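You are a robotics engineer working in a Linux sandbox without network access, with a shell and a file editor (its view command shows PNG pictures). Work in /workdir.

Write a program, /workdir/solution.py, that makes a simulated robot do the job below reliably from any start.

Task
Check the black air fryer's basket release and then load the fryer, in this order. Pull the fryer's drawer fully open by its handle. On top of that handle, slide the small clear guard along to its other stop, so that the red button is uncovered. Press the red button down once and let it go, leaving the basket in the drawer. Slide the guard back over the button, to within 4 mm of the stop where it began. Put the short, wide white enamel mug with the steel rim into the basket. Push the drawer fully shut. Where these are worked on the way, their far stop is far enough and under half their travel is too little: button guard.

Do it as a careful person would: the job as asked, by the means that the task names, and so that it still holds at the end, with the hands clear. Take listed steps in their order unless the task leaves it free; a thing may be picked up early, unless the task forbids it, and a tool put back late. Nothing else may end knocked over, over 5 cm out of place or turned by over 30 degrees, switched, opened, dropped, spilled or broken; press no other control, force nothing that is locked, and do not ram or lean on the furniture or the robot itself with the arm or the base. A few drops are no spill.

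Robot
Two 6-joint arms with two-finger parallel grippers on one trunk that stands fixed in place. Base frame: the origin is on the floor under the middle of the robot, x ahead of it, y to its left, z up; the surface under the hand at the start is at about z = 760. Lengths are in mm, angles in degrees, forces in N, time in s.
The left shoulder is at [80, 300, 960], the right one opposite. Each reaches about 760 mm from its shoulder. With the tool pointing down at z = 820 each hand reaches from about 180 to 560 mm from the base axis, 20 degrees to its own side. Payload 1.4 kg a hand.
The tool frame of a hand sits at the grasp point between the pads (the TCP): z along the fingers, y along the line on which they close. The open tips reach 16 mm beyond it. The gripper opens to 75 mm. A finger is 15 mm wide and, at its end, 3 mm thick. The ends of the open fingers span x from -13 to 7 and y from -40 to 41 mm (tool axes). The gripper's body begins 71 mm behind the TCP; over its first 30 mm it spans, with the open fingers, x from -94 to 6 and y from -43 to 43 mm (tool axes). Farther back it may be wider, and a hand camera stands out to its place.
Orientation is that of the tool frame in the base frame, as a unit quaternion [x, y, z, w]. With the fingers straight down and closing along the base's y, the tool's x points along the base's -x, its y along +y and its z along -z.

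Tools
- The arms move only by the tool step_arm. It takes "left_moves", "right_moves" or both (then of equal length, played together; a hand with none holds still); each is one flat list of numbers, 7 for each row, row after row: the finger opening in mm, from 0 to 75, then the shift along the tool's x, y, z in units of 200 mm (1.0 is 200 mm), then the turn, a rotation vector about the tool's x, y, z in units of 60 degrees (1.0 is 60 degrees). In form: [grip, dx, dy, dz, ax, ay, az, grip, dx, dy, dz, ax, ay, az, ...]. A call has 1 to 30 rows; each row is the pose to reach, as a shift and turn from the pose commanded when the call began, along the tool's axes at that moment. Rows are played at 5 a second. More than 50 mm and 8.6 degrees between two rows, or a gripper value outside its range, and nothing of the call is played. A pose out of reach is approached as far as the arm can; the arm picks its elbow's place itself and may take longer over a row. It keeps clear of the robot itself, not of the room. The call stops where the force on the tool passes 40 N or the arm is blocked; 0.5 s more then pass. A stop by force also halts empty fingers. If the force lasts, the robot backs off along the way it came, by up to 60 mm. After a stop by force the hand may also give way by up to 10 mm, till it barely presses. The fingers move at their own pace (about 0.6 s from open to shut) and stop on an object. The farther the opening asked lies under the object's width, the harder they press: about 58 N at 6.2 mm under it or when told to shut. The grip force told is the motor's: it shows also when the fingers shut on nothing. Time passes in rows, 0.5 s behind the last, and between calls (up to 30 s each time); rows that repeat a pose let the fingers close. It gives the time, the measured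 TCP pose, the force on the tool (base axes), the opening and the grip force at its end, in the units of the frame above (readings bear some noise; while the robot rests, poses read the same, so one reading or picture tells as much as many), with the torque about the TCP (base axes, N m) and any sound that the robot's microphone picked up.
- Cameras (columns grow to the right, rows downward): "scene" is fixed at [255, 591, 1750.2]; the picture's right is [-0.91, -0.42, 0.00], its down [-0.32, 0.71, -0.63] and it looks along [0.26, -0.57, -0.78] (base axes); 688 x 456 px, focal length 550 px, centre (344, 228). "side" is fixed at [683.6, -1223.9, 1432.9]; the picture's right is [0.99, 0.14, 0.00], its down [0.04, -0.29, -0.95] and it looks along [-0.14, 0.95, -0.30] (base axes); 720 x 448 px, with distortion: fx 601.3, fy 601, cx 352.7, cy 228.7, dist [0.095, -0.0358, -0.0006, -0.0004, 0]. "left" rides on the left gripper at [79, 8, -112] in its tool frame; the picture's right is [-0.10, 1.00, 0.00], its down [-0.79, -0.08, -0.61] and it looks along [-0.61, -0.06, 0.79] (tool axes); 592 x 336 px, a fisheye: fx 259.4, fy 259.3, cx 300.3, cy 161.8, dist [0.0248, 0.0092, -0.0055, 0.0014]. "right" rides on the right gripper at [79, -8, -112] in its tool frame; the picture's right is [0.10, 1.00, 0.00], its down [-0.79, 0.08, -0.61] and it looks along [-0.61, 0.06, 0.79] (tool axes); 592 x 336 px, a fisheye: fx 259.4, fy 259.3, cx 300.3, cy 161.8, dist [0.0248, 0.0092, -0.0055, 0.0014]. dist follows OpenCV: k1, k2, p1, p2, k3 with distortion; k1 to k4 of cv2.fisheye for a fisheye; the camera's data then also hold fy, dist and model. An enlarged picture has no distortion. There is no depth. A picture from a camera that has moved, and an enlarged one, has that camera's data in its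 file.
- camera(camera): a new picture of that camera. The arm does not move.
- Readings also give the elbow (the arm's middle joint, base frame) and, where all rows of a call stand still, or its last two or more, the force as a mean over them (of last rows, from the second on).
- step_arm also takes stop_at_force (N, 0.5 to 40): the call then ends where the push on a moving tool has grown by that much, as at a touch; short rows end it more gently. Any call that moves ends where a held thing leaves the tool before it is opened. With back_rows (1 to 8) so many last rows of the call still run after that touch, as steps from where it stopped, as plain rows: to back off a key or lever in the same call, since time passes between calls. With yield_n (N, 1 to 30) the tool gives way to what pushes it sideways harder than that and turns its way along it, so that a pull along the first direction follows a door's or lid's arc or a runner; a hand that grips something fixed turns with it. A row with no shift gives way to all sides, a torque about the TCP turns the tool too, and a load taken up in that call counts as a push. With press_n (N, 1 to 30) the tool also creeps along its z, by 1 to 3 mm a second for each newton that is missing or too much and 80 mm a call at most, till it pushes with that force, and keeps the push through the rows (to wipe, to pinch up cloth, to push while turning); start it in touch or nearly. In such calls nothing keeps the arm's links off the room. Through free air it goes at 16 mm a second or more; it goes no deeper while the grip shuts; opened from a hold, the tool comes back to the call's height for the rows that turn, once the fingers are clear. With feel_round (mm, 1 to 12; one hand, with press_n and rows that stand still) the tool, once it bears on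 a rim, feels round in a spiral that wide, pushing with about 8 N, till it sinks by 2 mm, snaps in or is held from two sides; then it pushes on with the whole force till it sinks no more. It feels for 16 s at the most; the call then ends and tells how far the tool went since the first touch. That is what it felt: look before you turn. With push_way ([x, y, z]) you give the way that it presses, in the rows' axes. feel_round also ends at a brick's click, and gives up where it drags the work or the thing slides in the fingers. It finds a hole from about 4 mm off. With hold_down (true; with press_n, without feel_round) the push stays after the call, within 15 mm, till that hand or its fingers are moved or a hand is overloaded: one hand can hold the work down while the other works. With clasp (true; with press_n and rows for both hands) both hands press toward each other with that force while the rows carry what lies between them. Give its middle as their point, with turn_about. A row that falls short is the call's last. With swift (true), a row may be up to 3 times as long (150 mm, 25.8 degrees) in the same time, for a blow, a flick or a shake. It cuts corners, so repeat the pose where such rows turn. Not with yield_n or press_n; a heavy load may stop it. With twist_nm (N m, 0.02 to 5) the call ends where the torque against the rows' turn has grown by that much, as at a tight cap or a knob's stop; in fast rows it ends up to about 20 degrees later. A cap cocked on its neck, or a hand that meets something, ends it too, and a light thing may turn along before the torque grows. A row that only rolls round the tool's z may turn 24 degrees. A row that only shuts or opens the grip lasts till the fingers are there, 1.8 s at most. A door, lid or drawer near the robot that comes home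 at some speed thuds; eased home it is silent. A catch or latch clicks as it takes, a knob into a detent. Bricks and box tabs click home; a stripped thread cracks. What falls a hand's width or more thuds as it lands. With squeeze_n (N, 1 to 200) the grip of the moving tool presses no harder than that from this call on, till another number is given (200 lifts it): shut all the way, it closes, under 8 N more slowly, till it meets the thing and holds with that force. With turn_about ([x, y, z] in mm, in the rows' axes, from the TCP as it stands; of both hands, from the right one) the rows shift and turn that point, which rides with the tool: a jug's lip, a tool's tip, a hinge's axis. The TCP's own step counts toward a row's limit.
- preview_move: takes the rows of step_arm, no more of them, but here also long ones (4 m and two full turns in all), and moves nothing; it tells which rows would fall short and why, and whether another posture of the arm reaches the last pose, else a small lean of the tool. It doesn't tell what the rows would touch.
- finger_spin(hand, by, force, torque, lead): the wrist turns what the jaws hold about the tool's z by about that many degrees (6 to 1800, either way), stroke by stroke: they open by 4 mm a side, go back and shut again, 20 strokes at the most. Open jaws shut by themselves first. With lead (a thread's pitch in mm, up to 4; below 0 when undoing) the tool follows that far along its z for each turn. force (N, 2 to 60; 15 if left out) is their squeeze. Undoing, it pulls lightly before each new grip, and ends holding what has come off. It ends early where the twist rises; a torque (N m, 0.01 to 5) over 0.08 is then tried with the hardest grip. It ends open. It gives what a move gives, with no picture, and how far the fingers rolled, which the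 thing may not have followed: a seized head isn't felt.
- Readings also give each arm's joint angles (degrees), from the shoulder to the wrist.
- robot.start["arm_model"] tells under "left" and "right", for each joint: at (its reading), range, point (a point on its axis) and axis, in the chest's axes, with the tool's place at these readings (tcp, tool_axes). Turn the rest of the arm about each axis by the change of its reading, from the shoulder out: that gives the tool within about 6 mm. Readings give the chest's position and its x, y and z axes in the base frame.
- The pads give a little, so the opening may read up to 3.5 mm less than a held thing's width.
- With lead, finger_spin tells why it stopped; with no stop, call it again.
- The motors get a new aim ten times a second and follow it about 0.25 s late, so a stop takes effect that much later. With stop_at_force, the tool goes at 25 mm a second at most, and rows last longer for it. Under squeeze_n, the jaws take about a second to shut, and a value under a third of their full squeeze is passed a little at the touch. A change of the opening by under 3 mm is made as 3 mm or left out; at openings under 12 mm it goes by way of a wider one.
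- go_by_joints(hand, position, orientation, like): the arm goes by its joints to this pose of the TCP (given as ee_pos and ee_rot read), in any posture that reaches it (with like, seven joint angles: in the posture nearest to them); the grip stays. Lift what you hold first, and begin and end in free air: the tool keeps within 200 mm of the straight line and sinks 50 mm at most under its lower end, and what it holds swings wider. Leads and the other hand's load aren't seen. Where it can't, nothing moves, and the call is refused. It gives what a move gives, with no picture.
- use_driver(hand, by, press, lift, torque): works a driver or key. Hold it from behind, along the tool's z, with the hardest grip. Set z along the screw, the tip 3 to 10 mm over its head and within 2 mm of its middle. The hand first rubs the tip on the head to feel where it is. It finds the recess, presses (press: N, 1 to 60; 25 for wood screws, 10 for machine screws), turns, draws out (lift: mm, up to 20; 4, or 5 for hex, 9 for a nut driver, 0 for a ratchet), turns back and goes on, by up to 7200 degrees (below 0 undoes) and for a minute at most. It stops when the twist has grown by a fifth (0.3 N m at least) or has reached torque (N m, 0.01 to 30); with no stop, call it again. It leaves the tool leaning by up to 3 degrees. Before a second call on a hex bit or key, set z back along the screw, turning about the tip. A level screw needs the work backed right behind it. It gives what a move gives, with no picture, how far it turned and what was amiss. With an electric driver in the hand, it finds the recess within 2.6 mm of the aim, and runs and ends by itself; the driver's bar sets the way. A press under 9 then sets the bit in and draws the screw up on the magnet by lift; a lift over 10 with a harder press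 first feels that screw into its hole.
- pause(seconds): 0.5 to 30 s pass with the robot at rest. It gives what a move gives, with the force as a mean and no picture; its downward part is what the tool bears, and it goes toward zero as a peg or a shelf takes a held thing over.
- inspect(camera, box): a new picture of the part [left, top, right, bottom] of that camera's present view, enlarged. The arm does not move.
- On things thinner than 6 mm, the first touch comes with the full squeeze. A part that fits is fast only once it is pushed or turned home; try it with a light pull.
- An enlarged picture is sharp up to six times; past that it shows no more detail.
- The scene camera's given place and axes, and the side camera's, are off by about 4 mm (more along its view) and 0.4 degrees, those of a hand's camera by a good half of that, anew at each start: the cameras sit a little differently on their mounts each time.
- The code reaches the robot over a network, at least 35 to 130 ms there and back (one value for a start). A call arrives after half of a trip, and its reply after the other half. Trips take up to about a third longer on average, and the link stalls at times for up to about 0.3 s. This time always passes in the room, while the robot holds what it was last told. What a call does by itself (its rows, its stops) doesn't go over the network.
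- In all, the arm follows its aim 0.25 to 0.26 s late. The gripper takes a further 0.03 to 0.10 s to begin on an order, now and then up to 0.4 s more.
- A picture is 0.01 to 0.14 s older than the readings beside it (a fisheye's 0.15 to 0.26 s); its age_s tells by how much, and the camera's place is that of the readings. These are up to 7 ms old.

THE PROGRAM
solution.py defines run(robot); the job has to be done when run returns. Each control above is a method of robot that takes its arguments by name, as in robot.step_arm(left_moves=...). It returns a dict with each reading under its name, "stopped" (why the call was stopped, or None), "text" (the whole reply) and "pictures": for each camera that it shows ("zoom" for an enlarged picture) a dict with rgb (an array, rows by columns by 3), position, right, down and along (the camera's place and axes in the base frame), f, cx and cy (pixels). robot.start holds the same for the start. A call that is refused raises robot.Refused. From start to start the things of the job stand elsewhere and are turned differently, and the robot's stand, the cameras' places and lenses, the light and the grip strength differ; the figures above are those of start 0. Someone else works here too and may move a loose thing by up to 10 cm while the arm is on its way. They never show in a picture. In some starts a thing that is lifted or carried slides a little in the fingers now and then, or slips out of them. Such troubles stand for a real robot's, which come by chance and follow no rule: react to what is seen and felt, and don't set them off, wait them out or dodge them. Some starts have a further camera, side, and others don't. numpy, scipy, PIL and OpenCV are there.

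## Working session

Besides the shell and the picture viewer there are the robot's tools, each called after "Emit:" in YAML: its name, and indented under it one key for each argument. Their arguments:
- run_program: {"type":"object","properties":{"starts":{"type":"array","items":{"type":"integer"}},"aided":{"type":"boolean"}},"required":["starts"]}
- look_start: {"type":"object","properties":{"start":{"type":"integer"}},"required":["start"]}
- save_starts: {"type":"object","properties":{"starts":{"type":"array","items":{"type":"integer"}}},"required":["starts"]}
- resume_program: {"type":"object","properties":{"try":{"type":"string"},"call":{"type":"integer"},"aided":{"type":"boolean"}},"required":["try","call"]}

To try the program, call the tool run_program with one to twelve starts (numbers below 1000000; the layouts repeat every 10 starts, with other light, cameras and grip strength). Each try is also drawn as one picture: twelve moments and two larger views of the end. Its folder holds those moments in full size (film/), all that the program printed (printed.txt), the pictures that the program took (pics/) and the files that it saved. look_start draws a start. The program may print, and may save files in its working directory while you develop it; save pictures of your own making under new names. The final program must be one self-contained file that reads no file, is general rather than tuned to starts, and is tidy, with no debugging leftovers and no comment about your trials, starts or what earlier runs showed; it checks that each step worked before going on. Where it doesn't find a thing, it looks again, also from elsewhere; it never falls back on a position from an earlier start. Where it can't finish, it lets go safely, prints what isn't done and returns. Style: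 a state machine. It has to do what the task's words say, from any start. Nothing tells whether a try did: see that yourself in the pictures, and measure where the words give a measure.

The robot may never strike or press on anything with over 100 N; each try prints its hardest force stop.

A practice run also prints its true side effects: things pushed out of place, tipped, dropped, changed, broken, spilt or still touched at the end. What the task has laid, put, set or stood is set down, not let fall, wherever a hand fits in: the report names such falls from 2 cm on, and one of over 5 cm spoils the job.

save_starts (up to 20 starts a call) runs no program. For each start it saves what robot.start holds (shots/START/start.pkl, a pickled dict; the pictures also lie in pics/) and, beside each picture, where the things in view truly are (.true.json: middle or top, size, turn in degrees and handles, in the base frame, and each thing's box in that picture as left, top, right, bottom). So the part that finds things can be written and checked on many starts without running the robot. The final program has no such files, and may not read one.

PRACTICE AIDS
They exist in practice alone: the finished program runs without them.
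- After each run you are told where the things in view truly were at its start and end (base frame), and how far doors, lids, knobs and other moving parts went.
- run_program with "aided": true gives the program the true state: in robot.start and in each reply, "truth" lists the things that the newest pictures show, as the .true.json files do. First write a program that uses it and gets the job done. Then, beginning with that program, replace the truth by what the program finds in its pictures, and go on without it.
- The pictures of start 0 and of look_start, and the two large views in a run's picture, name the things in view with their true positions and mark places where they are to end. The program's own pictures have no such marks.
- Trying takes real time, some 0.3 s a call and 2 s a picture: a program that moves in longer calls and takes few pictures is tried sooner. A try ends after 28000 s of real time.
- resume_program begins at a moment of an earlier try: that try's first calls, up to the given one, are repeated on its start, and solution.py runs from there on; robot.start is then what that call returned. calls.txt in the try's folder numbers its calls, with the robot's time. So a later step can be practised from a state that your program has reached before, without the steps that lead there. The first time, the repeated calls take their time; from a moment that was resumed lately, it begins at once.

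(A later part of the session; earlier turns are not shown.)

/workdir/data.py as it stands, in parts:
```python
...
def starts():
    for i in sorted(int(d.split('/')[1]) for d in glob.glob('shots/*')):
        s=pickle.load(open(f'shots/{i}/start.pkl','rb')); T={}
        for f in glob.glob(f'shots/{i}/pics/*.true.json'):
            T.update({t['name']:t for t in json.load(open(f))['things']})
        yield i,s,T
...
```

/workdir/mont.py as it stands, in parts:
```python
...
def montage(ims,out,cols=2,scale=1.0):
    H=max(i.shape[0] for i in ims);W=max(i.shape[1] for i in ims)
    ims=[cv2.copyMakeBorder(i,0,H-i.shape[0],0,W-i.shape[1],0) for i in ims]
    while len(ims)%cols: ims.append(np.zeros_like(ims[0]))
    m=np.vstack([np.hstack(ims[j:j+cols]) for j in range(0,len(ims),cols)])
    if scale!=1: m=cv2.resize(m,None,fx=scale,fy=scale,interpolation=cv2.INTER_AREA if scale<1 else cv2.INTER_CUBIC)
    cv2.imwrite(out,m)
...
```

```bash
cd /workdir && ls && cat src/a_base.py
```

```text
ba.pkl
ba.py
data.py
devlib.py
exp1.py
exp2.py
exp3.py
fit1.py
geo.py
guard.py
kin.py
mont.py
pics
prof.py
rect.py
runs
scale.py
search.py
shots
solution.py
src
start0
v
"""Check an air fryer's basket release, then load the fryer with the enamel mug.

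The right hand works the drawer, the guard and the button. The left hand holds
the handle up while the button is pressed, and sets the mug into the basket.
Lengths are in mm and angles in degrees. The fryer's own axes have their origin
on top of the red button: u into the fryer, v to its left, w up.
"""
import cv2
import numpy as np
from scipy.ndimage import gaussian_filter1d, map_coordinates
from scipy.optimize import least_squares
from scipy.spatial.transform import Rotation

UP = np.array([0.0, 0.0, 1.0])
TABLE = 760.0

# The fryer.
BUTTON_Z = TABLE + 195.0
BODY_U = 163.0
BASKET_U = 159.0
BASKET_RIM_W = -18.0
BASKET_FLOOR_W = -148.0
DRAWER_TRAVEL = 235.0
GUARD_TRAVEL = 22.0
BUTTON_TRAVEL = 5.0

# The mug.
MUG_RADIUS = 40.0
MUG_HEIGHT = 77.0
RIM_Z = TABLE + MUG_HEIGHT


class Trouble(Exception):
    """A step did not work out."""


# ---------------------------------------------------------------- geometry

def unit(v):
    v = np.asarray(v, float)
    return v / np.linalg.norm(v)


def turn(rotvec):
    return Rotation.from_rotvec(np.asarray(rotvec, float), degrees=True).as_matrix()


def turn_of(matrix):
    return Rotation.from_matrix(matrix).as_rotvec(degrees=True)


def heading(v):
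    return float(np.degrees(np.arctan2(v[1], v[0])))


def wrap(angle):
    return (angle + 180.0) % 360.0 - 180.0


def circle(angles):
    a = np.radians(angles)
    return np.stack([np.cos(a), np.sin(a), np.zeros_like(a)], -1)


def tool_axes(yaw, lean, roll=0.0):
    """Fingers pointing down, then leaning forward by lean along the heading yaw."""
    return turn([0, 0, yaw]) @ turn([0, -lean, 0]) @ np.diag([-1.0, 1.0, -1.0]) @ turn([0, 0, roll])


class Pose:
    """An origin p and axes R (as columns) in the base frame."""

    def __init__(self, p, R):
        self.p, self.R = np.array(p, float), np.array(R, float)

    def world(self, local):
        return np.asarray(local, float) @ self.R.T + self.p

    def local(self, world):
        return (np.asarray(world, float) - self.p) @ self.R

    def moved(self, shift):
        return Pose(self.p + shift, self.R)

    def nudged(self, x):
        """Shifted by x[:3] and turned by x[3:], both in its own axes."""
        return Pose(self.world(x[:3]), self.R @ turn(x[3:]))


# ---------------------------------------------------------------- pictures

def project(pic, points):
    """Pixel coordinates of base-frame points; pixel centres lie at halves."""
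    d = np.asarray(points, float) - pic["position"]
    x, y, z = d @ pic["right"], d @ pic["down"], d @ pic["along"]
    if pic.get("model") == "fisheye":
        r = np.hypot(x, y) + 1e-9
        t = np.arctan2(r, z)
        gain = t * np.polyval(np.r_[pic["dist"][::-1], 1.0], t * t) / r
        a, b = x * gain, y * gain
    else:
        z = np.maximum(z, 1e-3)
        a, b = x / z, y / z
        if pic.get("model") == "radial":
            k1, k2, _, _, k3 = pic["dist"]
            gain = np.polyval([k3, k2, k1, 1.0], np.minimum(a * a + b * b, 1.0))
            a, b = a * gain, b * gain
    return np.stack([pic["cx"] + pic["f"] * a, pic["cy"] + pic.get("fy", pic["f"]) * b], -1)


def ray(pic, pixel):
    """The direction in which a pixel looks."""
    axes = np.array([pic["right"], pic["down"], pic["along"]])
    start = (np.asarray(pixel, float) - [pic["cx"], pic["cy"]]) / pic["f"]
    fit = least_squares(lambda s: project(pic, pic["position"] + np.r_[s, 1.0] @ axes) - pixel, start)
    return unit(np.r_[fit.x, 1.0] @ axes)


def at_height(pic, pixel, z):
    way = ray(pic, pixel)
    return pic["position"] + way * (z - pic["position"][2]) / min(way[2], -1e-3)


def inside(pic, pixels, margin=2.0):
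    height, width = pic["rgb"].shape[:2]
    x, y = pixels[..., 0], pixels[..., 1]
    return (x > margin) & (x < width - margin) & (y > margin) & (y < height - margin)


def sample(image, pixels):
    return map_coordinates(image, [pixels[..., 1] - 0.5, pixels[..., 0] - 0.5], order=1, mode="nearest")


def scale_at(pic, point):
    """Pixels per mm at a point."""
    d = np.asarray(point, float) - pic["position"]
    return pic["f"] / (np.linalg.norm(d) if pic.get("model") == "fisheye" else max(d @ pic["along"], 1.0))


def grey(pic, blur=0.8):
    return cv2.GaussianBlur(pic["rgb"].astype(np.float32).mean(2), (0, 0), blur)


def redness(pic, blur=0.8):
    rgb = cv2.GaussianBlur(pic["rgb"].astype(np.float32), (0, 0), blur)
    return rgb[..., 0] - np.maximum(rgb[..., 1], rgb[..., 2])


def red_spots(pic):
    """Middle and area of each clearly red patch."""
    red = redness(pic)
    mask = (red > 28) & (red > 0.2 * cv2.GaussianBlur(pic["rgb"][..., 0].astype(np.float32), (0, 0), 0.8))
    _, _, stats, middles = cv2.connectedComponentsWithStats(mask.astype(np.uint8))
    return [(middle + 0.5, area) for middle, area in zip(middles[1:], stats[1:, cv2.CC_STAT_AREA])]
```

```bash
cd /workdir && cat kin.py devlib.py mont.py rect.py data.py
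```

```text
import numpy as np
from scipy.spatial.transform import Rotation as Rot
from scipy.optimize import least_squares
def unit(v):
    v=np.asarray(v,float); return v/np.linalg.norm(v)
def rot(axis,deg): return Rot.from_rotvec(unit(axis)*np.radians(deg)).as_matrix()
IDX=[0,1,3,4,5,6]
class Kin:
    def __init__(s,start,hand):
        m=start['arm_model'][hand]
        s.at=np.array(m['at'])[IDX]; s.rng=np.array(m['range'])[IDX]
        s.pt=np.array(m['point'])[IDX]+[0,0,960]; s.ax=np.array(m['axis'])[IDX]
        s.tcp=np.array(m['tcp'])+[0,0,960]; s.R0=Rot.from_matrix(np.array(m['tool_axes']).T).as_matrix()
    def fk(s,q,pts=False):
        R=np.eye(3); t=np.zeros(3); P=[]
        for i in range(6):
            P.append(R@s.pt[i]+t)
            r=rot(s.ax[i],q[i]-s.at[i]); t=t+R@(s.pt[i]-r@s.pt[i]); R=R@r
        if pts: return R@s.tcp+t,R@s.R0,np.array(P)
        return R@s.tcp+t,R@s.R0
    def ik(s,p,R,q0=None):
        def f(q):
            a,b=s.fk(q); return np.r_[a-p,200*Rot.from_matrix(b.T@R).as_rotvec()]
        q0=s.at if q0 is None else q0
        r=least_squares(f,np.clip(q0,s.rng[:,0]+.1,s.rng[:,1]-.1),bounds=(s.rng[:,0],s.rng[:,1]))
        return r.x,np.linalg.norm(r.fun)
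def tool(yaw,pitch,roll=0):
    # pitch 0: straight down; >0 fingers lean forward (along yaw)
    D=np.diag([-1.,1,-1])
    return rot([0,0,1],yaw)@rot([0,1,0],-pitch)@D@rot([0,0,1],roll)
import pickle, cv2
LOG=[]
def keep(tag,o):
    d={k:v for k,v in o.items() if k!='pictures'}
    d['pictures']={c:dict(p) for c,p in o.get('pictures',{}).items()}
    LOG.append((tag,d))
def dump():
    pickle.dump(LOG,open('log.pkl','wb'))
class Arm:
    def __init__(s,robot,hand):
        s.r=robot; s.h=hand; s.K=Kin(robot.start,hand); s.read(robot.start); s.cp=s.p.copy(); s.cR=s.R.copy(); s.grip=75.
    def read(s,o):
        h=s.h; s.o=o
        s.p=np.array(o[h+'_ee_pos'],float); s.R=Rot.from_quat(o[h+'_ee_rot']).as_matrix()
        s.F=np.array(o[h+'_ft_force']); s.w=o[h+'_width']; s.q=np.array(o[h+'_joint angles'])[IDX]
    def go(s,p=None,R=None,grip=None,step=35,astep=7,hold=0,tag='',**kw):
        p=s.cp if p is None else np.array(p,float); R=s.cR if R is None else R
        if grip is not None: s.grip=grip
        q,e=s.K.ik(p,R,s.q)
        if e>1: print(tag,'UNREACHABLE',e); p,R=s.K.fk(q)
        d=s.cR.T@(p-s.cp); a=Rot.from_matrix(s.cR.T@R).as_rotvec(degrees=True)
        n=max(1,int(np.ceil(max(np.linalg.norm(d)/step,np.linalg.norm(a)/astep))))
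        n=min(n,30-hold)
        rows=[]
        for i in list(range(1,n+1))+[n]*hold: rows+=[s.grip,*(d*i/n/200),*(a*i/n/60)]
        o=s.r.step_arm(**{s.h+'_moves':[float(x) for x in rows]},**kw)
        s.read(o); keep(tag,o)
        err=s.p-p; ea=Rot.from_matrix(s.R@R.T).as_rotvec(degrees=True)
        print(tag,s.p,'e',err.round(1),'F',s.F,'w',s.w,o['stopped'] or '')
        if o['stopped']: s.cp=s.p.copy(); s.cR=s.R.copy()
        else: s.cp=p.copy(); s.cR=R.copy()
        return o
def project(p,X):
    d=np.atleast_2d(X)-p['position']; x,y,z=d@p['right'],d@p['down'],d@p['along']
    if p.get('model')=='fisheye':
        r=np.hypot(x,y)+1e-9; t=np.arctan2(r,z); k=p['dist']; td=t*(1+k[0]*t**2+k[1]*t**4+k[2]*t**6+k[3]*t**8)
        a,b=x/r*td,y/r*td
    else:
        a,b=x/z,y/z
        if p.get('model')=='radial':
            k1,k2,p1,p2,k3=p['dist']; r2=a*a+b*b; g=1+k1*r2+k2*r2**2+k3*r2**3
            a,b=a*g+2*p1*a*b+p2*(r2+2*a*a), b*g+p1*(r2+2*b*b)+2*p2*a*b
    return np.c_[p['cx']+p['f']*a,p['cy']+p.get('fy',p['f'])*b]
def snap(robot,cam,X=None,r=50,tag=''):
    o=robot.camera(camera=cam); keep(tag,o); p=o['pictures'][cam]
    if X is not None:
        u,v=project(p,X)[0]; H,W=p['rgb'].shape[:2]; rw=r*W/H
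        u=np.clip(u,rw,W-rw); v=np.clip(v,r,H-r)
        o=robot.inspect(camera=cam,box=[int(u-rw),int(v-r),int(u+rw),int(v+r)]); keep(tag+'z',o)
    return o
def truth(o): return {t['name']:t for t in o['truth']} if isinstance(o['truth'],list) else {t['name']:t for t in o['truth']['things']}
def settle(A,p,R=None,tol=1.0,n=4,tag='',**kw):
    for i in range(n):
        e=p-A.p
        if np.linalg.norm(e)<tol: break
        A.go(A.cp+e,R,step=10,hold=1,tag=f'{tag}s{i}',**kw)
def redness(rgb):
    f=cv2.GaussianBlur(rgb.astype(np.float32),(0,0),1.0)
    return (f[...,0]-np.maximum(f[...,1],f[...,2]))/(f[...,0]+25)
def button_pts(a=7.5,b=11,r=2.5,lo=-8.5):
    P=[]
    for sa in (-1,1):
        for sb in (-1,1):
            for t in np.radians(np.arange(0,91,15)):
                for e in np.radians(np.arange(0,91,15)):
                    P.append([sa*(a-r+r*np.cos(t)*np.cos(e)),sb*(b-r+r*np.sin(t)*np.cos(e)),-r+r*np.sin(e)])
                P.append([sa*(a-r+r*np.cos(t)),sb*(b-r+r*np.sin(t)),lo])
    return np.array(P)
def fit_button(p,b,F):
    N=np.array([np.cos(np.radians(np.arange(0,360,10))),np.sin(np.radians(np.arange(0,360,10)))])
    m=(redness(p['rgb'])>.17).astype(np.uint8); m=cv2.morphologyEx(m,cv2.MORPH_OPEN,np.ones((15,15),np.uint8))
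    n,l,st,ce=cv2.connectedComponentsWithStats(m); k=1+np.argmin(np.linalg.norm(ce[1:]-project(p,b),axis=1))
    C=np.argwhere(l==k)[:,::-1]+.5; h=(C@N).max(0)+.5
    M=button_pts()@F.T
    r=least_squares(lambda x:(project(p,M+x)@N).max(0)-h,b,loss='soft_l1')
    return r.x
import sys,pickle,cv2,numpy as np
def montage(ims,out,cols=2,scale=1.0):
    H=max(i.shape[0] for i in ims);W=max(i.shape[1] for i in ims)
    ims=[cv2.copyMakeBorder(i,0,H-i.shape[0],0,W-i.shape[1],0) for i in ims]
    while len(ims)%cols: ims.append(np.zeros_like(ims[0]))
    m=np.vstack([np.hstack(ims[j:j+cols]) for j in range(0,len(ims),cols)])
    if scale!=1: m=cv2.resize(m,None,fx=scale,fy=scale,interpolation=cv2.INTER_AREA if scale<1 else cv2.INTER_CUBIC)
    cv2.imwrite(out,m)
def pics(run):
    return [(t,c,p,o) for t,o in pickle.load(open(f'{run}/log.pkl','rb')) for c,p in o['pictures'].items()]
if __name__=='__main__':
    P=pics(sys.argv[1]); ims=[]
    for tag in sys.argv[3:]:
        for t,c,p,o in P:
            if t==tag:
                im=np.ascontiguousarray(p['rgb'][:,:,::-1]); cv2.putText(im,t,(5,20),0,.7,(0,200,255),2); ims.append(im)
    montage(ims,'v/a.png',int(sys.argv[2]))
from kin import *
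import json,pickle,cv2
exec(open('devlib.py').read())
from mont import montage,pics
U=np.array([np.cos(np.radians(35)),np.sin(np.radians(35)),0]); Z=np.array([0,0,1.]); V=np.cross(Z,U)
def loadpic(f):
    p={k:(np.array(v) if isinstance(v,list) else v) for k,v in json.load(open(f[:-4]+'.json')).items()}
    p['rgb']=cv2.imread(f)[:,:,::-1].copy(); return p
def rectify(p,o,a,b,ra,rb,s,grid=10,gain=1):
    A,B=np.meshgrid(np.arange(ra[0],ra[1],1/s),np.arange(rb[1],rb[0],-1/s))
    X=o+A[...,None]*a+B[...,None]*b
    uv=project(p,X.reshape(-1,3)).reshape(*A.shape,2).astype(np.float32)
    im=cv2.remap(np.ascontiguousarray(p['rgb'][:,:,::-1]),uv[...,0],uv[...,1],cv2.INTER_CUBIC)
    im=(255*(im/255.)**(1/gain)).astype(np.uint8)
    for x in range(int(np.ceil(ra[0]/grid))*grid,int(ra[1]),grid):
        px=int((x-ra[0])*s); im[:,px]=im[:,px]*.6+np.array([0,100,0]); cv2.putText(im,str(x),(px+1,10),0,.35,(0,255,255),1)
    for y in range(int(np.ceil(rb[0]/grid))*grid,int(rb[1]),grid):
        py=min(int((rb[1]-y)*s),im.shape[0]-1); im[py]=im[py]*.6+np.array([0,100,0]); cv2.putText(im,str(y),(1,py-1),0,.35,(0,255,255),1)
    return im
from rect import *
import glob
def starts():
    for i in sorted(int(d.split('/')[1]) for d in glob.glob('shots/*')):
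        s=pickle.load(open(f'shots/{i}/start.pkl','rb')); T={}
        for f in glob.glob(f'shots/{i}/pics/*.true.json'):
            T.update({t['name']:t for t in json.load(open(f))['things']})
        yield i,s,T
BTN=[[629,69],[629,119],[629,169],[579,119],[579,119],[579,69],[579,119],[629,119],[579,119],[629,169]]
MUG=[(286,-230,-27),(459,-97,42),(281,-230,-98),(331,-221,35),(354,-318,98),(380,-175,117),(343,-131,21),(409,-181,-108),(243,-164,146),(392,-163,-159)]
def mugtrue(i):
    x,y,a=MUG[i%10]; a=np.radians(a); return np.array([x-14.5*np.cos(a),y-14.5*np.sin(a)])
```

```bash
cd /workdir && cat ba.py geo.py exp3.py
```

```text
from rect import *
from scipy.ndimage import map_coordinates, gaussian_filter1d
F=np.c_[U,V,Z]
names='ba bb br f0 f1 fv fw fr sv su sw s1 s2 cv cu cw'.split()
th0=np.array([7.5,11,2.0,-16,11.5,18,-8.5,1,14,-23,-11,.5,.03,11,62,-12.5])
def model(th):
    ba,bb,br,f0,f1,fv,fw,fr,sv,su,sw,s1,s2,cv,cu,cw=th; S=[]
    def line(a,b,out,rad,ch,n):
        a,b=np.array(a,float),np.array(b,float)
        for t in np.linspace(0,1,n): S.append(np.r_[a+t*(b-a),unit(b-a),out,rad,ch])
    line([f0,-13,fw],[f0,13,fw],[-1,0,-.5],fr,0,12)
    for s in(-1,1):
        line([-11,s*fv,fw],[2,s*fv,fw],[0,s,0],fr,0,8)
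        for t in np.linspace(1,12,8): S.append(np.r_[su-t,s*sv,sw-s1*t-s2*t*t,unit([-1,0,-s1-2*s2*t]),0,s,0,0,0])
        line([-4,s*(bb-br),-br],[4,s*(bb-br),-br],[0,s,.3],br,1,6)
        line([cu-14,s*cv,cw],[cu-3,s*cv,cw],[0,s,0],0,0,5)
    line([su,-11,sw],[su,11,sw],[1,0,1],0,0,12)
    line([ba-br,-7,-br],[ba-br,7,-br],[1,0,1],br,1,10)
    line([cu,-8,cw],[cu,8,cw],[1,0,1],0,0,8)
    return np.array(S)
def place(p,S,x):
    R=Rot.from_rotvec(x[3:],degrees=True).as_matrix()@F
    X=S[:,:3]@R.T+x[:3]; a=project(p,X); t=project(p,X+S[:,3:6]@R.T)-a; o=project(p,X+S[:,6:9]@R.T)-a
    n=np.c_[t[:,1],-t[:,0]]; n/=np.linalg.norm(n,axis=1)[:,None]; n*=np.sign((n*o).sum(1))[:,None]
    return a+n*(S[:,9]*p['f']/((X-p['position'])@p['along']))[:,None],n
def chans(p):
    f=cv2.GaussianBlur(p['rgb'].astype(np.float32),(0,0),.8)
    return [f.mean(2),1.5*np.clip(f[...,0]-(f[...,1]+f[...,2])/2,0,65)]
def seek(ch,a,n,c,reach):
    s=np.arange(-reach-1,reach+1.01,.5); P=a[:,None]+s[None,:,None]*n[:,None]-.5
    v=np.where(c[:,None]==0,map_coordinates(ch[0],[P[...,1],P[...,0]],order=1,mode='nearest'),map_coordinates(ch[1],[P[...,1],P[...,0]],order=1,mode='nearest'))
    g=-np.gradient(gaussian_filter1d(v,1,axis=1),.5,axis=1); k=g[:,1:-1].argmax(1)+1; i=np.arange(len(a))
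    l,m,r=g[i,k-1],g[i,k],g[i,k+1]; d=np.clip(.5*(l-r)/(l-2*m+r-1e-9),-.5,.5)
    return a+n*(s[k]+.5*d)[:,None],m
def track(p,ch,S,x,reaches=(14,8,4,3)):
    for reach in reaches:
        a,n=place(p,S,x); e,g=seek(ch,a,n,S[:,10],reach); w=np.clip((g-4)/10,0,1)
        x=least_squares(lambda y:np.r_[w*((place(p,S,y)[0]-e)*n).sum(1),y[3:]/3],x,loss='soft_l1' if reach>5 else 'cauchy').x
    return x,e,n,w
def blobfit(p,b):
    ch=chans(p)[1]; m=(ch>60).astype(np.uint8); m=cv2.morphologyEx(m,cv2.MORPH_OPEN,np.ones((9,9),np.uint8))
    n,l,st,ce=cv2.connectedComponentsWithStats(m); k=1+np.argmax(st[1:,4])
    N=np.array([np.cos(np.radians(np.arange(0,360,10))),np.sin(np.radians(np.arange(0,360,10)))])
    h=((np.argwhere(l==k)[:,::-1]+.5)@N).max(0); M=button_pts(7.5,11,2,-7)@F.T
    return least_squares(lambda x:(project(p,M+x)@N).max(0)-h,b,loss='soft_l1').x
if __name__=='__main__':
    np.set_printoptions(precision=2,suppress=True,linewidth=200)
    D=[]
    for r,b,tags in(('004_start3',[579,119,955],'g1z g2z g3z g4z'),('006_start2',[629,169,955],'shut0z g3z'),('006_start5',[579,69,955],'shut0z g3z shut1z')):
        b=np.array(b)-235*U
        for t,c,p,o in pics('runs/'+r):
            if t in tags.split(): D.append([p,chans(p),np.r_[blobfit(p,b),0,0,0],b,t])
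    th=th0.copy()
    for it,reach in enumerate((22,18,14,10,6,4,3)):
        S=model(th); E=[]
        for d in D:
            a,n=place(d[0],S,d[2]); e,g=seek(d[1],a,n,S[:,10],reach); E.append((e,n,np.clip((g-4)/10,0,1)))
        def f(y):
            S=model(y[:16]); out=[(y[:16]-th0)*np.r_[1,1,30,np.ones(8)*.3,1,10,.3,.1,.3],[(y[5]+y[7]-19)*30]]
            for i,(d,(e,n,w)) in enumerate(zip(D,E)):
                x=y[16+6*i:22+6*i]; out+=[w*((place(d[0],S,x)[0]-e)*n).sum(1),x[3:]/3]
            return np.concatenate(out)
        r=least_squares(f,np.r_[th,np.concatenate([d[2] for d in D])],loss='soft_l1',max_nfev=15); th=r.x[:16]
        for i,d in enumerate(D): d[2]=r.x[16+6*i:22+6*i]
    print(dict(zip(names,th.round(2).tolist())),np.median(np.abs(r.fun)))
    ims=[]
    for d in D:
        print(d[4],(d[2][:3]-d[3])@F,d[2][3:]@F)
        im=np.ascontiguousarray(d[0]['rgb'][:,:,::-1])
        for q in place(d[0],model(th),d[2])[0]: cv2.circle(im,(int(q[0]),int(q[1])),2,(0,255,0),-1)
        ims.append(im)
    montage([ims[i] for i in(1,2,3,5)],'v/a.png',2)
    pickle.dump((th,[(d[0],d[2],d[4]) for d in D]),open('ba.pkl','wb'))
from kin import *
def hand_balls(w):
    B=[]
    for s in(-1,1):
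        for x,z,t,r in((0,12,2,4),(-3,0,3,5),(2,-15,5,5),(-16,-15,4,5),(1,-35,8,7),(-30,-35,6,6),(0,-55,12,8),(-30,-55,12,8),(-55,-55,10,8),(-90,-58,10,8),(-72,-57,10,8)):
            B.append([x,s*(w/2+t),z,r])
        for x in(-4,-30,-58,-84):
            for z in(-80,-92): B.append([x,s*33,z,11])
    for x in(-4,-84):
        for y in(-11,11): B.append([x,y,-80,11])
    for z in(-115,-145,-175): B.append([-44,0,z,31])
    for x in(0,20,40,60): B.append([x,0,-125,8])
    B.append([88,0,-123,22])
    return np.array(B,float)
def box2(a,b): return np.hypot(np.maximum(a,0),np.maximum(b,0))+np.minimum(np.maximum(a,b),0)
def clear(P):
    # P in frame u,v,z, origin basket centre (z absolute)
    u,v,z=P[...,0],P[...,1],P[...,2]; r=np.hypot(u,v)
    rin=88+7*np.clip((z-807)/130,0,1)
    d=box2(np.maximum(rin-r,r-107),z-938)
    ang=np.abs(np.degrees(np.arctan2(v,-u)))
    d=np.minimum(d,box2(np.maximum(np.maximum(100-r,r-143),np.radians(ang-56)*r),z-948))
    d=np.minimum(d,box2(np.maximum(np.abs(u+159)-22,np.abs(v)-21),z-962))
    d=np.minimum(d,box2(np.maximum(np.abs(u+195)-25,np.abs(v)-19),z-945))
    d=np.minimum(d,box2(np.hypot(u-239,v)-95,z-1020)-47)
    return d
def mug_balls():
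    return np.array([[36*np.cos(t),36*np.sin(t),z,5.5] for t in np.radians(np.arange(0,360,30)) for z in(-4,-38,-71)])
def run(robot):
    import builtins,io,contextlib
    np.set_printoptions(precision=1,suppress=True,linewidth=200)
    with open('out.txt','w') as f, contextlib.redirect_stdout(f): run2(robot)
def run2(robot):
    T=truth(robot.start); b=np.array(T['basket release button']['handles'][0])
    u=np.array([np.cos(np.radians(35)),np.sin(np.radians(35)),0]); z=np.array([0,0,1.]); v=np.cross(z,u); F=np.c_[u,v,z]
    A=Arm(robot,'right'); keep('start',robot.start)
    def st(o):
        T=truth(o); print('      ',[T.get(k,{}).get('now') for k in('air fryer drawer','button guard','basket release button','basket catch')],T['basket release button']['centre'])
    def look(tag):
        o=snap(robot,'right',b,35,tag); st(o)
        e=fit_button(o['pictures']['zoom'],b,F); print('      seen',(e-b)@F); return e
    try:
        snap(robot,'right',A.p,80,'tips'); snap(robot,'left',robot.start['left_ee_pos'],80,'ltips')
        snap(robot,'scene',b-15*z,38,'sb0')
        A.go(A.cp+[0,0,90],tool(0,20),tag='up')
        A.go(b-130*u+15*z,tool(35,50),tag='v2'); look('v2')
        A.go(b-100*u-55*z,tool(35,62),tag='v3');snap(robot,'right',b-20*u-40*z,80,'v3')
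        A.go(b-42*u-62*z,tag='at',hold=1,step=15)
        A.go(grip=0,tag='shut',hold=3)
        for i in range(4): A.go(A.cp-5*u,step=3,tag='crack')
        A.go(A.cp-228*u,step=15,tag='pull')
        A.go(A.cp+10*u,step=15,tag='relax')
        A.go(grip=60,tag='open',hold=2)
        A.go(A.cp-50*u,tag='back')
        b=b-235*u
        R=tool(35,30); tip=R@[5,0,16]
        A.go(b-70*u+40*z,R,tag='g1')
        A.go(b-3*u+30*z-tip,grip=52,tag='g2',hold=1); e=look('shut0')
        settle(A,e-0*u-2*z-tip,tag='g3'); e=look('g3')
        A.go(grip=0,hold=6,squeeze_n=15,tag='pinch'); look('pinch')
        A.go(A.cp-32*u,step=3,tag='sl'); look('slid')
        A.go(A.cp+6*u,step=3,tag='rel')
        A.go(grip=50,hold=2,tag='op')
        A.go(A.cp+32*z+22*u,tag='up'); e=look('open0')
        A.go(grip=0,hold=4,squeeze_n=40,tag='cl')
        settle(A,e+2*u+6*z-tip,tag='p'); e=look('pre')
        for i in range(9):
            A.go(A.cp-2.5*z,step=3,tag='press'); o=robot.inspect(camera='right',box=[240,105,360,185]); keep(f'press{i}',o); st(o)
        A.go(A.cp+45*z,tag='lift'); e=look('lift')
        A.go(grip=52,hold=2)
        settle(A,e-22*u-2*z-tip,tag='g4',n=5); look('g4')
        A.go(grip=0,hold=6,squeeze_n=15,tag='pinch'); look('pinch2')
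        for i in range(8):
            A.go(A.cp+4*u,step=3,tag='sb'); o=robot.inspect(camera='right',box=[240,105,360,185]); keep(f'sb{i}',o); st(o)
        A.go(A.cp-5*u,step=3,tag='rel')
        A.go(grip=50,hold=2,tag='op')
        A.go(A.cp+32*z,tag='up'); e=look('shut1')
    finally: dump()
```

```bash
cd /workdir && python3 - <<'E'
from data import *
ims=[]
for i,s,T in starts():
    if i in (0,1,12,23,34,45):
        ims.append(np.ascontiguousarray(s['pictures']['scene']['rgb'][:,:,::-1]))
        print(i,s['pictures']['scene']['position'],s['pictures']['scene']['f'],ims[-1].shape)
    if i==0:
        for k,t in T.items(): print(t)
montage(ims,'v/a.png',2)
E
```

```text
0 [ 255.   591.  1750.2] 550.2 (456, 688, 3)
{'name': 'air fryer drawer', 'centre': [696.0, 115.0, 864.0], 'handles': [[599.0, 48.0, 901.0]], 'moves': 'slides', 'axis': [-0.82, -0.57, 0.0], 'now': 0.0, 'shut_open': [0.0, 235.0], 'box': [93, 234, 266, 368]}
{'name': 'button guard', 'centre': [628.0, 68.0, 956.0], 'handles': [[621.0, 62.0, 959.0]], 'moves': 'slides', 'axis': [-0.82, -0.57, 0.0], 'now': 0.0, 'shut_open': [0.0, 22.0], 'box': [114, 330, 143, 348]}
{'name': 'basket release button', 'centre': [629.0, 69.0, 950.0], 'handles': [[629.0, 69.0, 955.0]], 'moves': 'slides', 'axis': [0.0, 0.0, -1.0], 'now': -0.0, 'shut_open': [0.0, 5.0], 'box': [121, 331, 139, 344]}
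{'name': 'enamel mug', 'centre': [286.0, -230.0, 799.0], 'size': [112.0, 83.0, 78.0], 'yaw': -27.0, 'tilt': 0, 'foot_top_z': [760.0, 838.0]}
{'name': 'butcher paper sheet', 'centre': [590.0, -416.0, 760.0], 'corners': [[710.0, -326.0, 760.0], [572.0, -267.0, 760.0], [470.0, -506.0, 761.0], [609.0, -565.0, 761.0]], 'top_z': 761.0, 'own_corners': [[572.0, -267.0, 760.0], [470.0, -506.0, 761.0], [609.0, -565.0, 761.0], [710.0, -326.0, 760.0]], 'lies_open': 1.0, 'box': [-6, 166, 65, 234]}
{'name': 'tape dispenser', 'centre': [634.0, 388.0, 801.0], 'size': [150.0, 54.0, 82.0], 'yaw': 43.0, 'tilt': 0, 'foot_top_z': [760.0, 842.0], 'box': [329, 200, 385, 249]}
{'name': 'narrow heat tape roll', 'centre': [645.0, 403.0, 824.0], 'size': [92.0, 92.0, 12.0], 'yaw': 43.0, 'tilt': 92, 'foot_top_z': [777.0, 870.0]}
{'name': 'tape drum', 'centre': [647.0, 400.0, 825.0], 'moves': 'turns', 'axis': [-0.68, 0.73, 0.0], 'pivot': [648.0, 400.0, 825.0], 'now': -0.0, 'shut_open': [0.0, 360.0]}
{'name': 'tumbler lid', 'centre': [592.0, -112.0, 768.0], 'size': [78.0, 78.0, 16.0], 'yaw': -70.0, 'tilt': 0, 'foot_top_z': [760.0, 776.0], 'box': [71, 192, 108, 228]}
{'name': 'oven glove', 'centre': [342.0, 571.0, 774.0], 'size': [292.0, 180.0, 28.0], 'yaw': -86.0, 'tilt': 0, 'foot_top_z': [760.0, 788.0], 'box': [411, -101, 605, 132]}
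{'name': 'seam tape', 'centre': [725.0, -235.0, 806.0], 'size': [25.0, 12.0, 2.0], 'yaw': -55.0, 'tilt': 82, 'foot_top_z': [794.0, 819.0]}
{'name': 'steel tumbler', 'centre': [739.0, -181.0, 802.0], 'size': [80.0, 80.0, 132.0], 'yaw': -63.0, 'tilt': 90, 'foot_top_z': [758.0, 845.0]}
{'name': 'tumbler transfer paper', 'centre': [745.0, -183.0, 806.0], 'corners': [[831.0, -178.0, 812.0], [788.0, -107.0, 812.0], [658.0, -182.0, 799.0], [696.0, -252.0, 803.0]], 'top_z': 843.0, 'own_corners': [[684.0, -233.0, 838.0], [700.0, -251.0, 806.0], [831.0, -178.0, 812.0], [813.0, -156.0, 839.0]], 'lies_open': 0.3, 'box': [59, 225, 140, 299]}
{'name': 'air fryer timer dial', 'centre': [683.0, 106.0, 1045.0], 'handles': [[683.0, 106.0, 1045.0]], 'moves': 'turns', 'axis': [0.46, 0.32, -0.83], 'pivot': [687.0, 109.0, 1038.0], 'now': 0.0, 'shut_open': [0.0, 300.0], 'box': [140, 402, 174, 432]}
{'name': 'fryer basket', 'centre': [760.0, 160.0, 866.0], 'size': [201.0, 201.0, 143.0], 'yaw': -145.0, 'tilt': 0, 'foot_top_z': [794.0, 937.0], 'box': [169, 345, 232, 366]}
{'name': 'green silicone wrap hook bar', 'centre': [775.0, -316.0, 764.0], 'size': [18.0, 112.0, 8.0], 'yaw': 95.0, 'tilt': 2, 'foot_top_z': [760.0, 768.0]}
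1 [ 255.  -430.9 1811.8] 396.6 (456, 688, 3)
12 [ 188.3  628.4 1748.3] 603.6 (456, 688, 3)
23 [ 750.6  545.9 1753.2] 561.0 (456, 688, 3)
34 [ 566.  -626.9 1758.5] 419.5 (456, 688, 3)
45 [  57.5 -986.6 1717.8] 626.4 (456, 688, 3)
```

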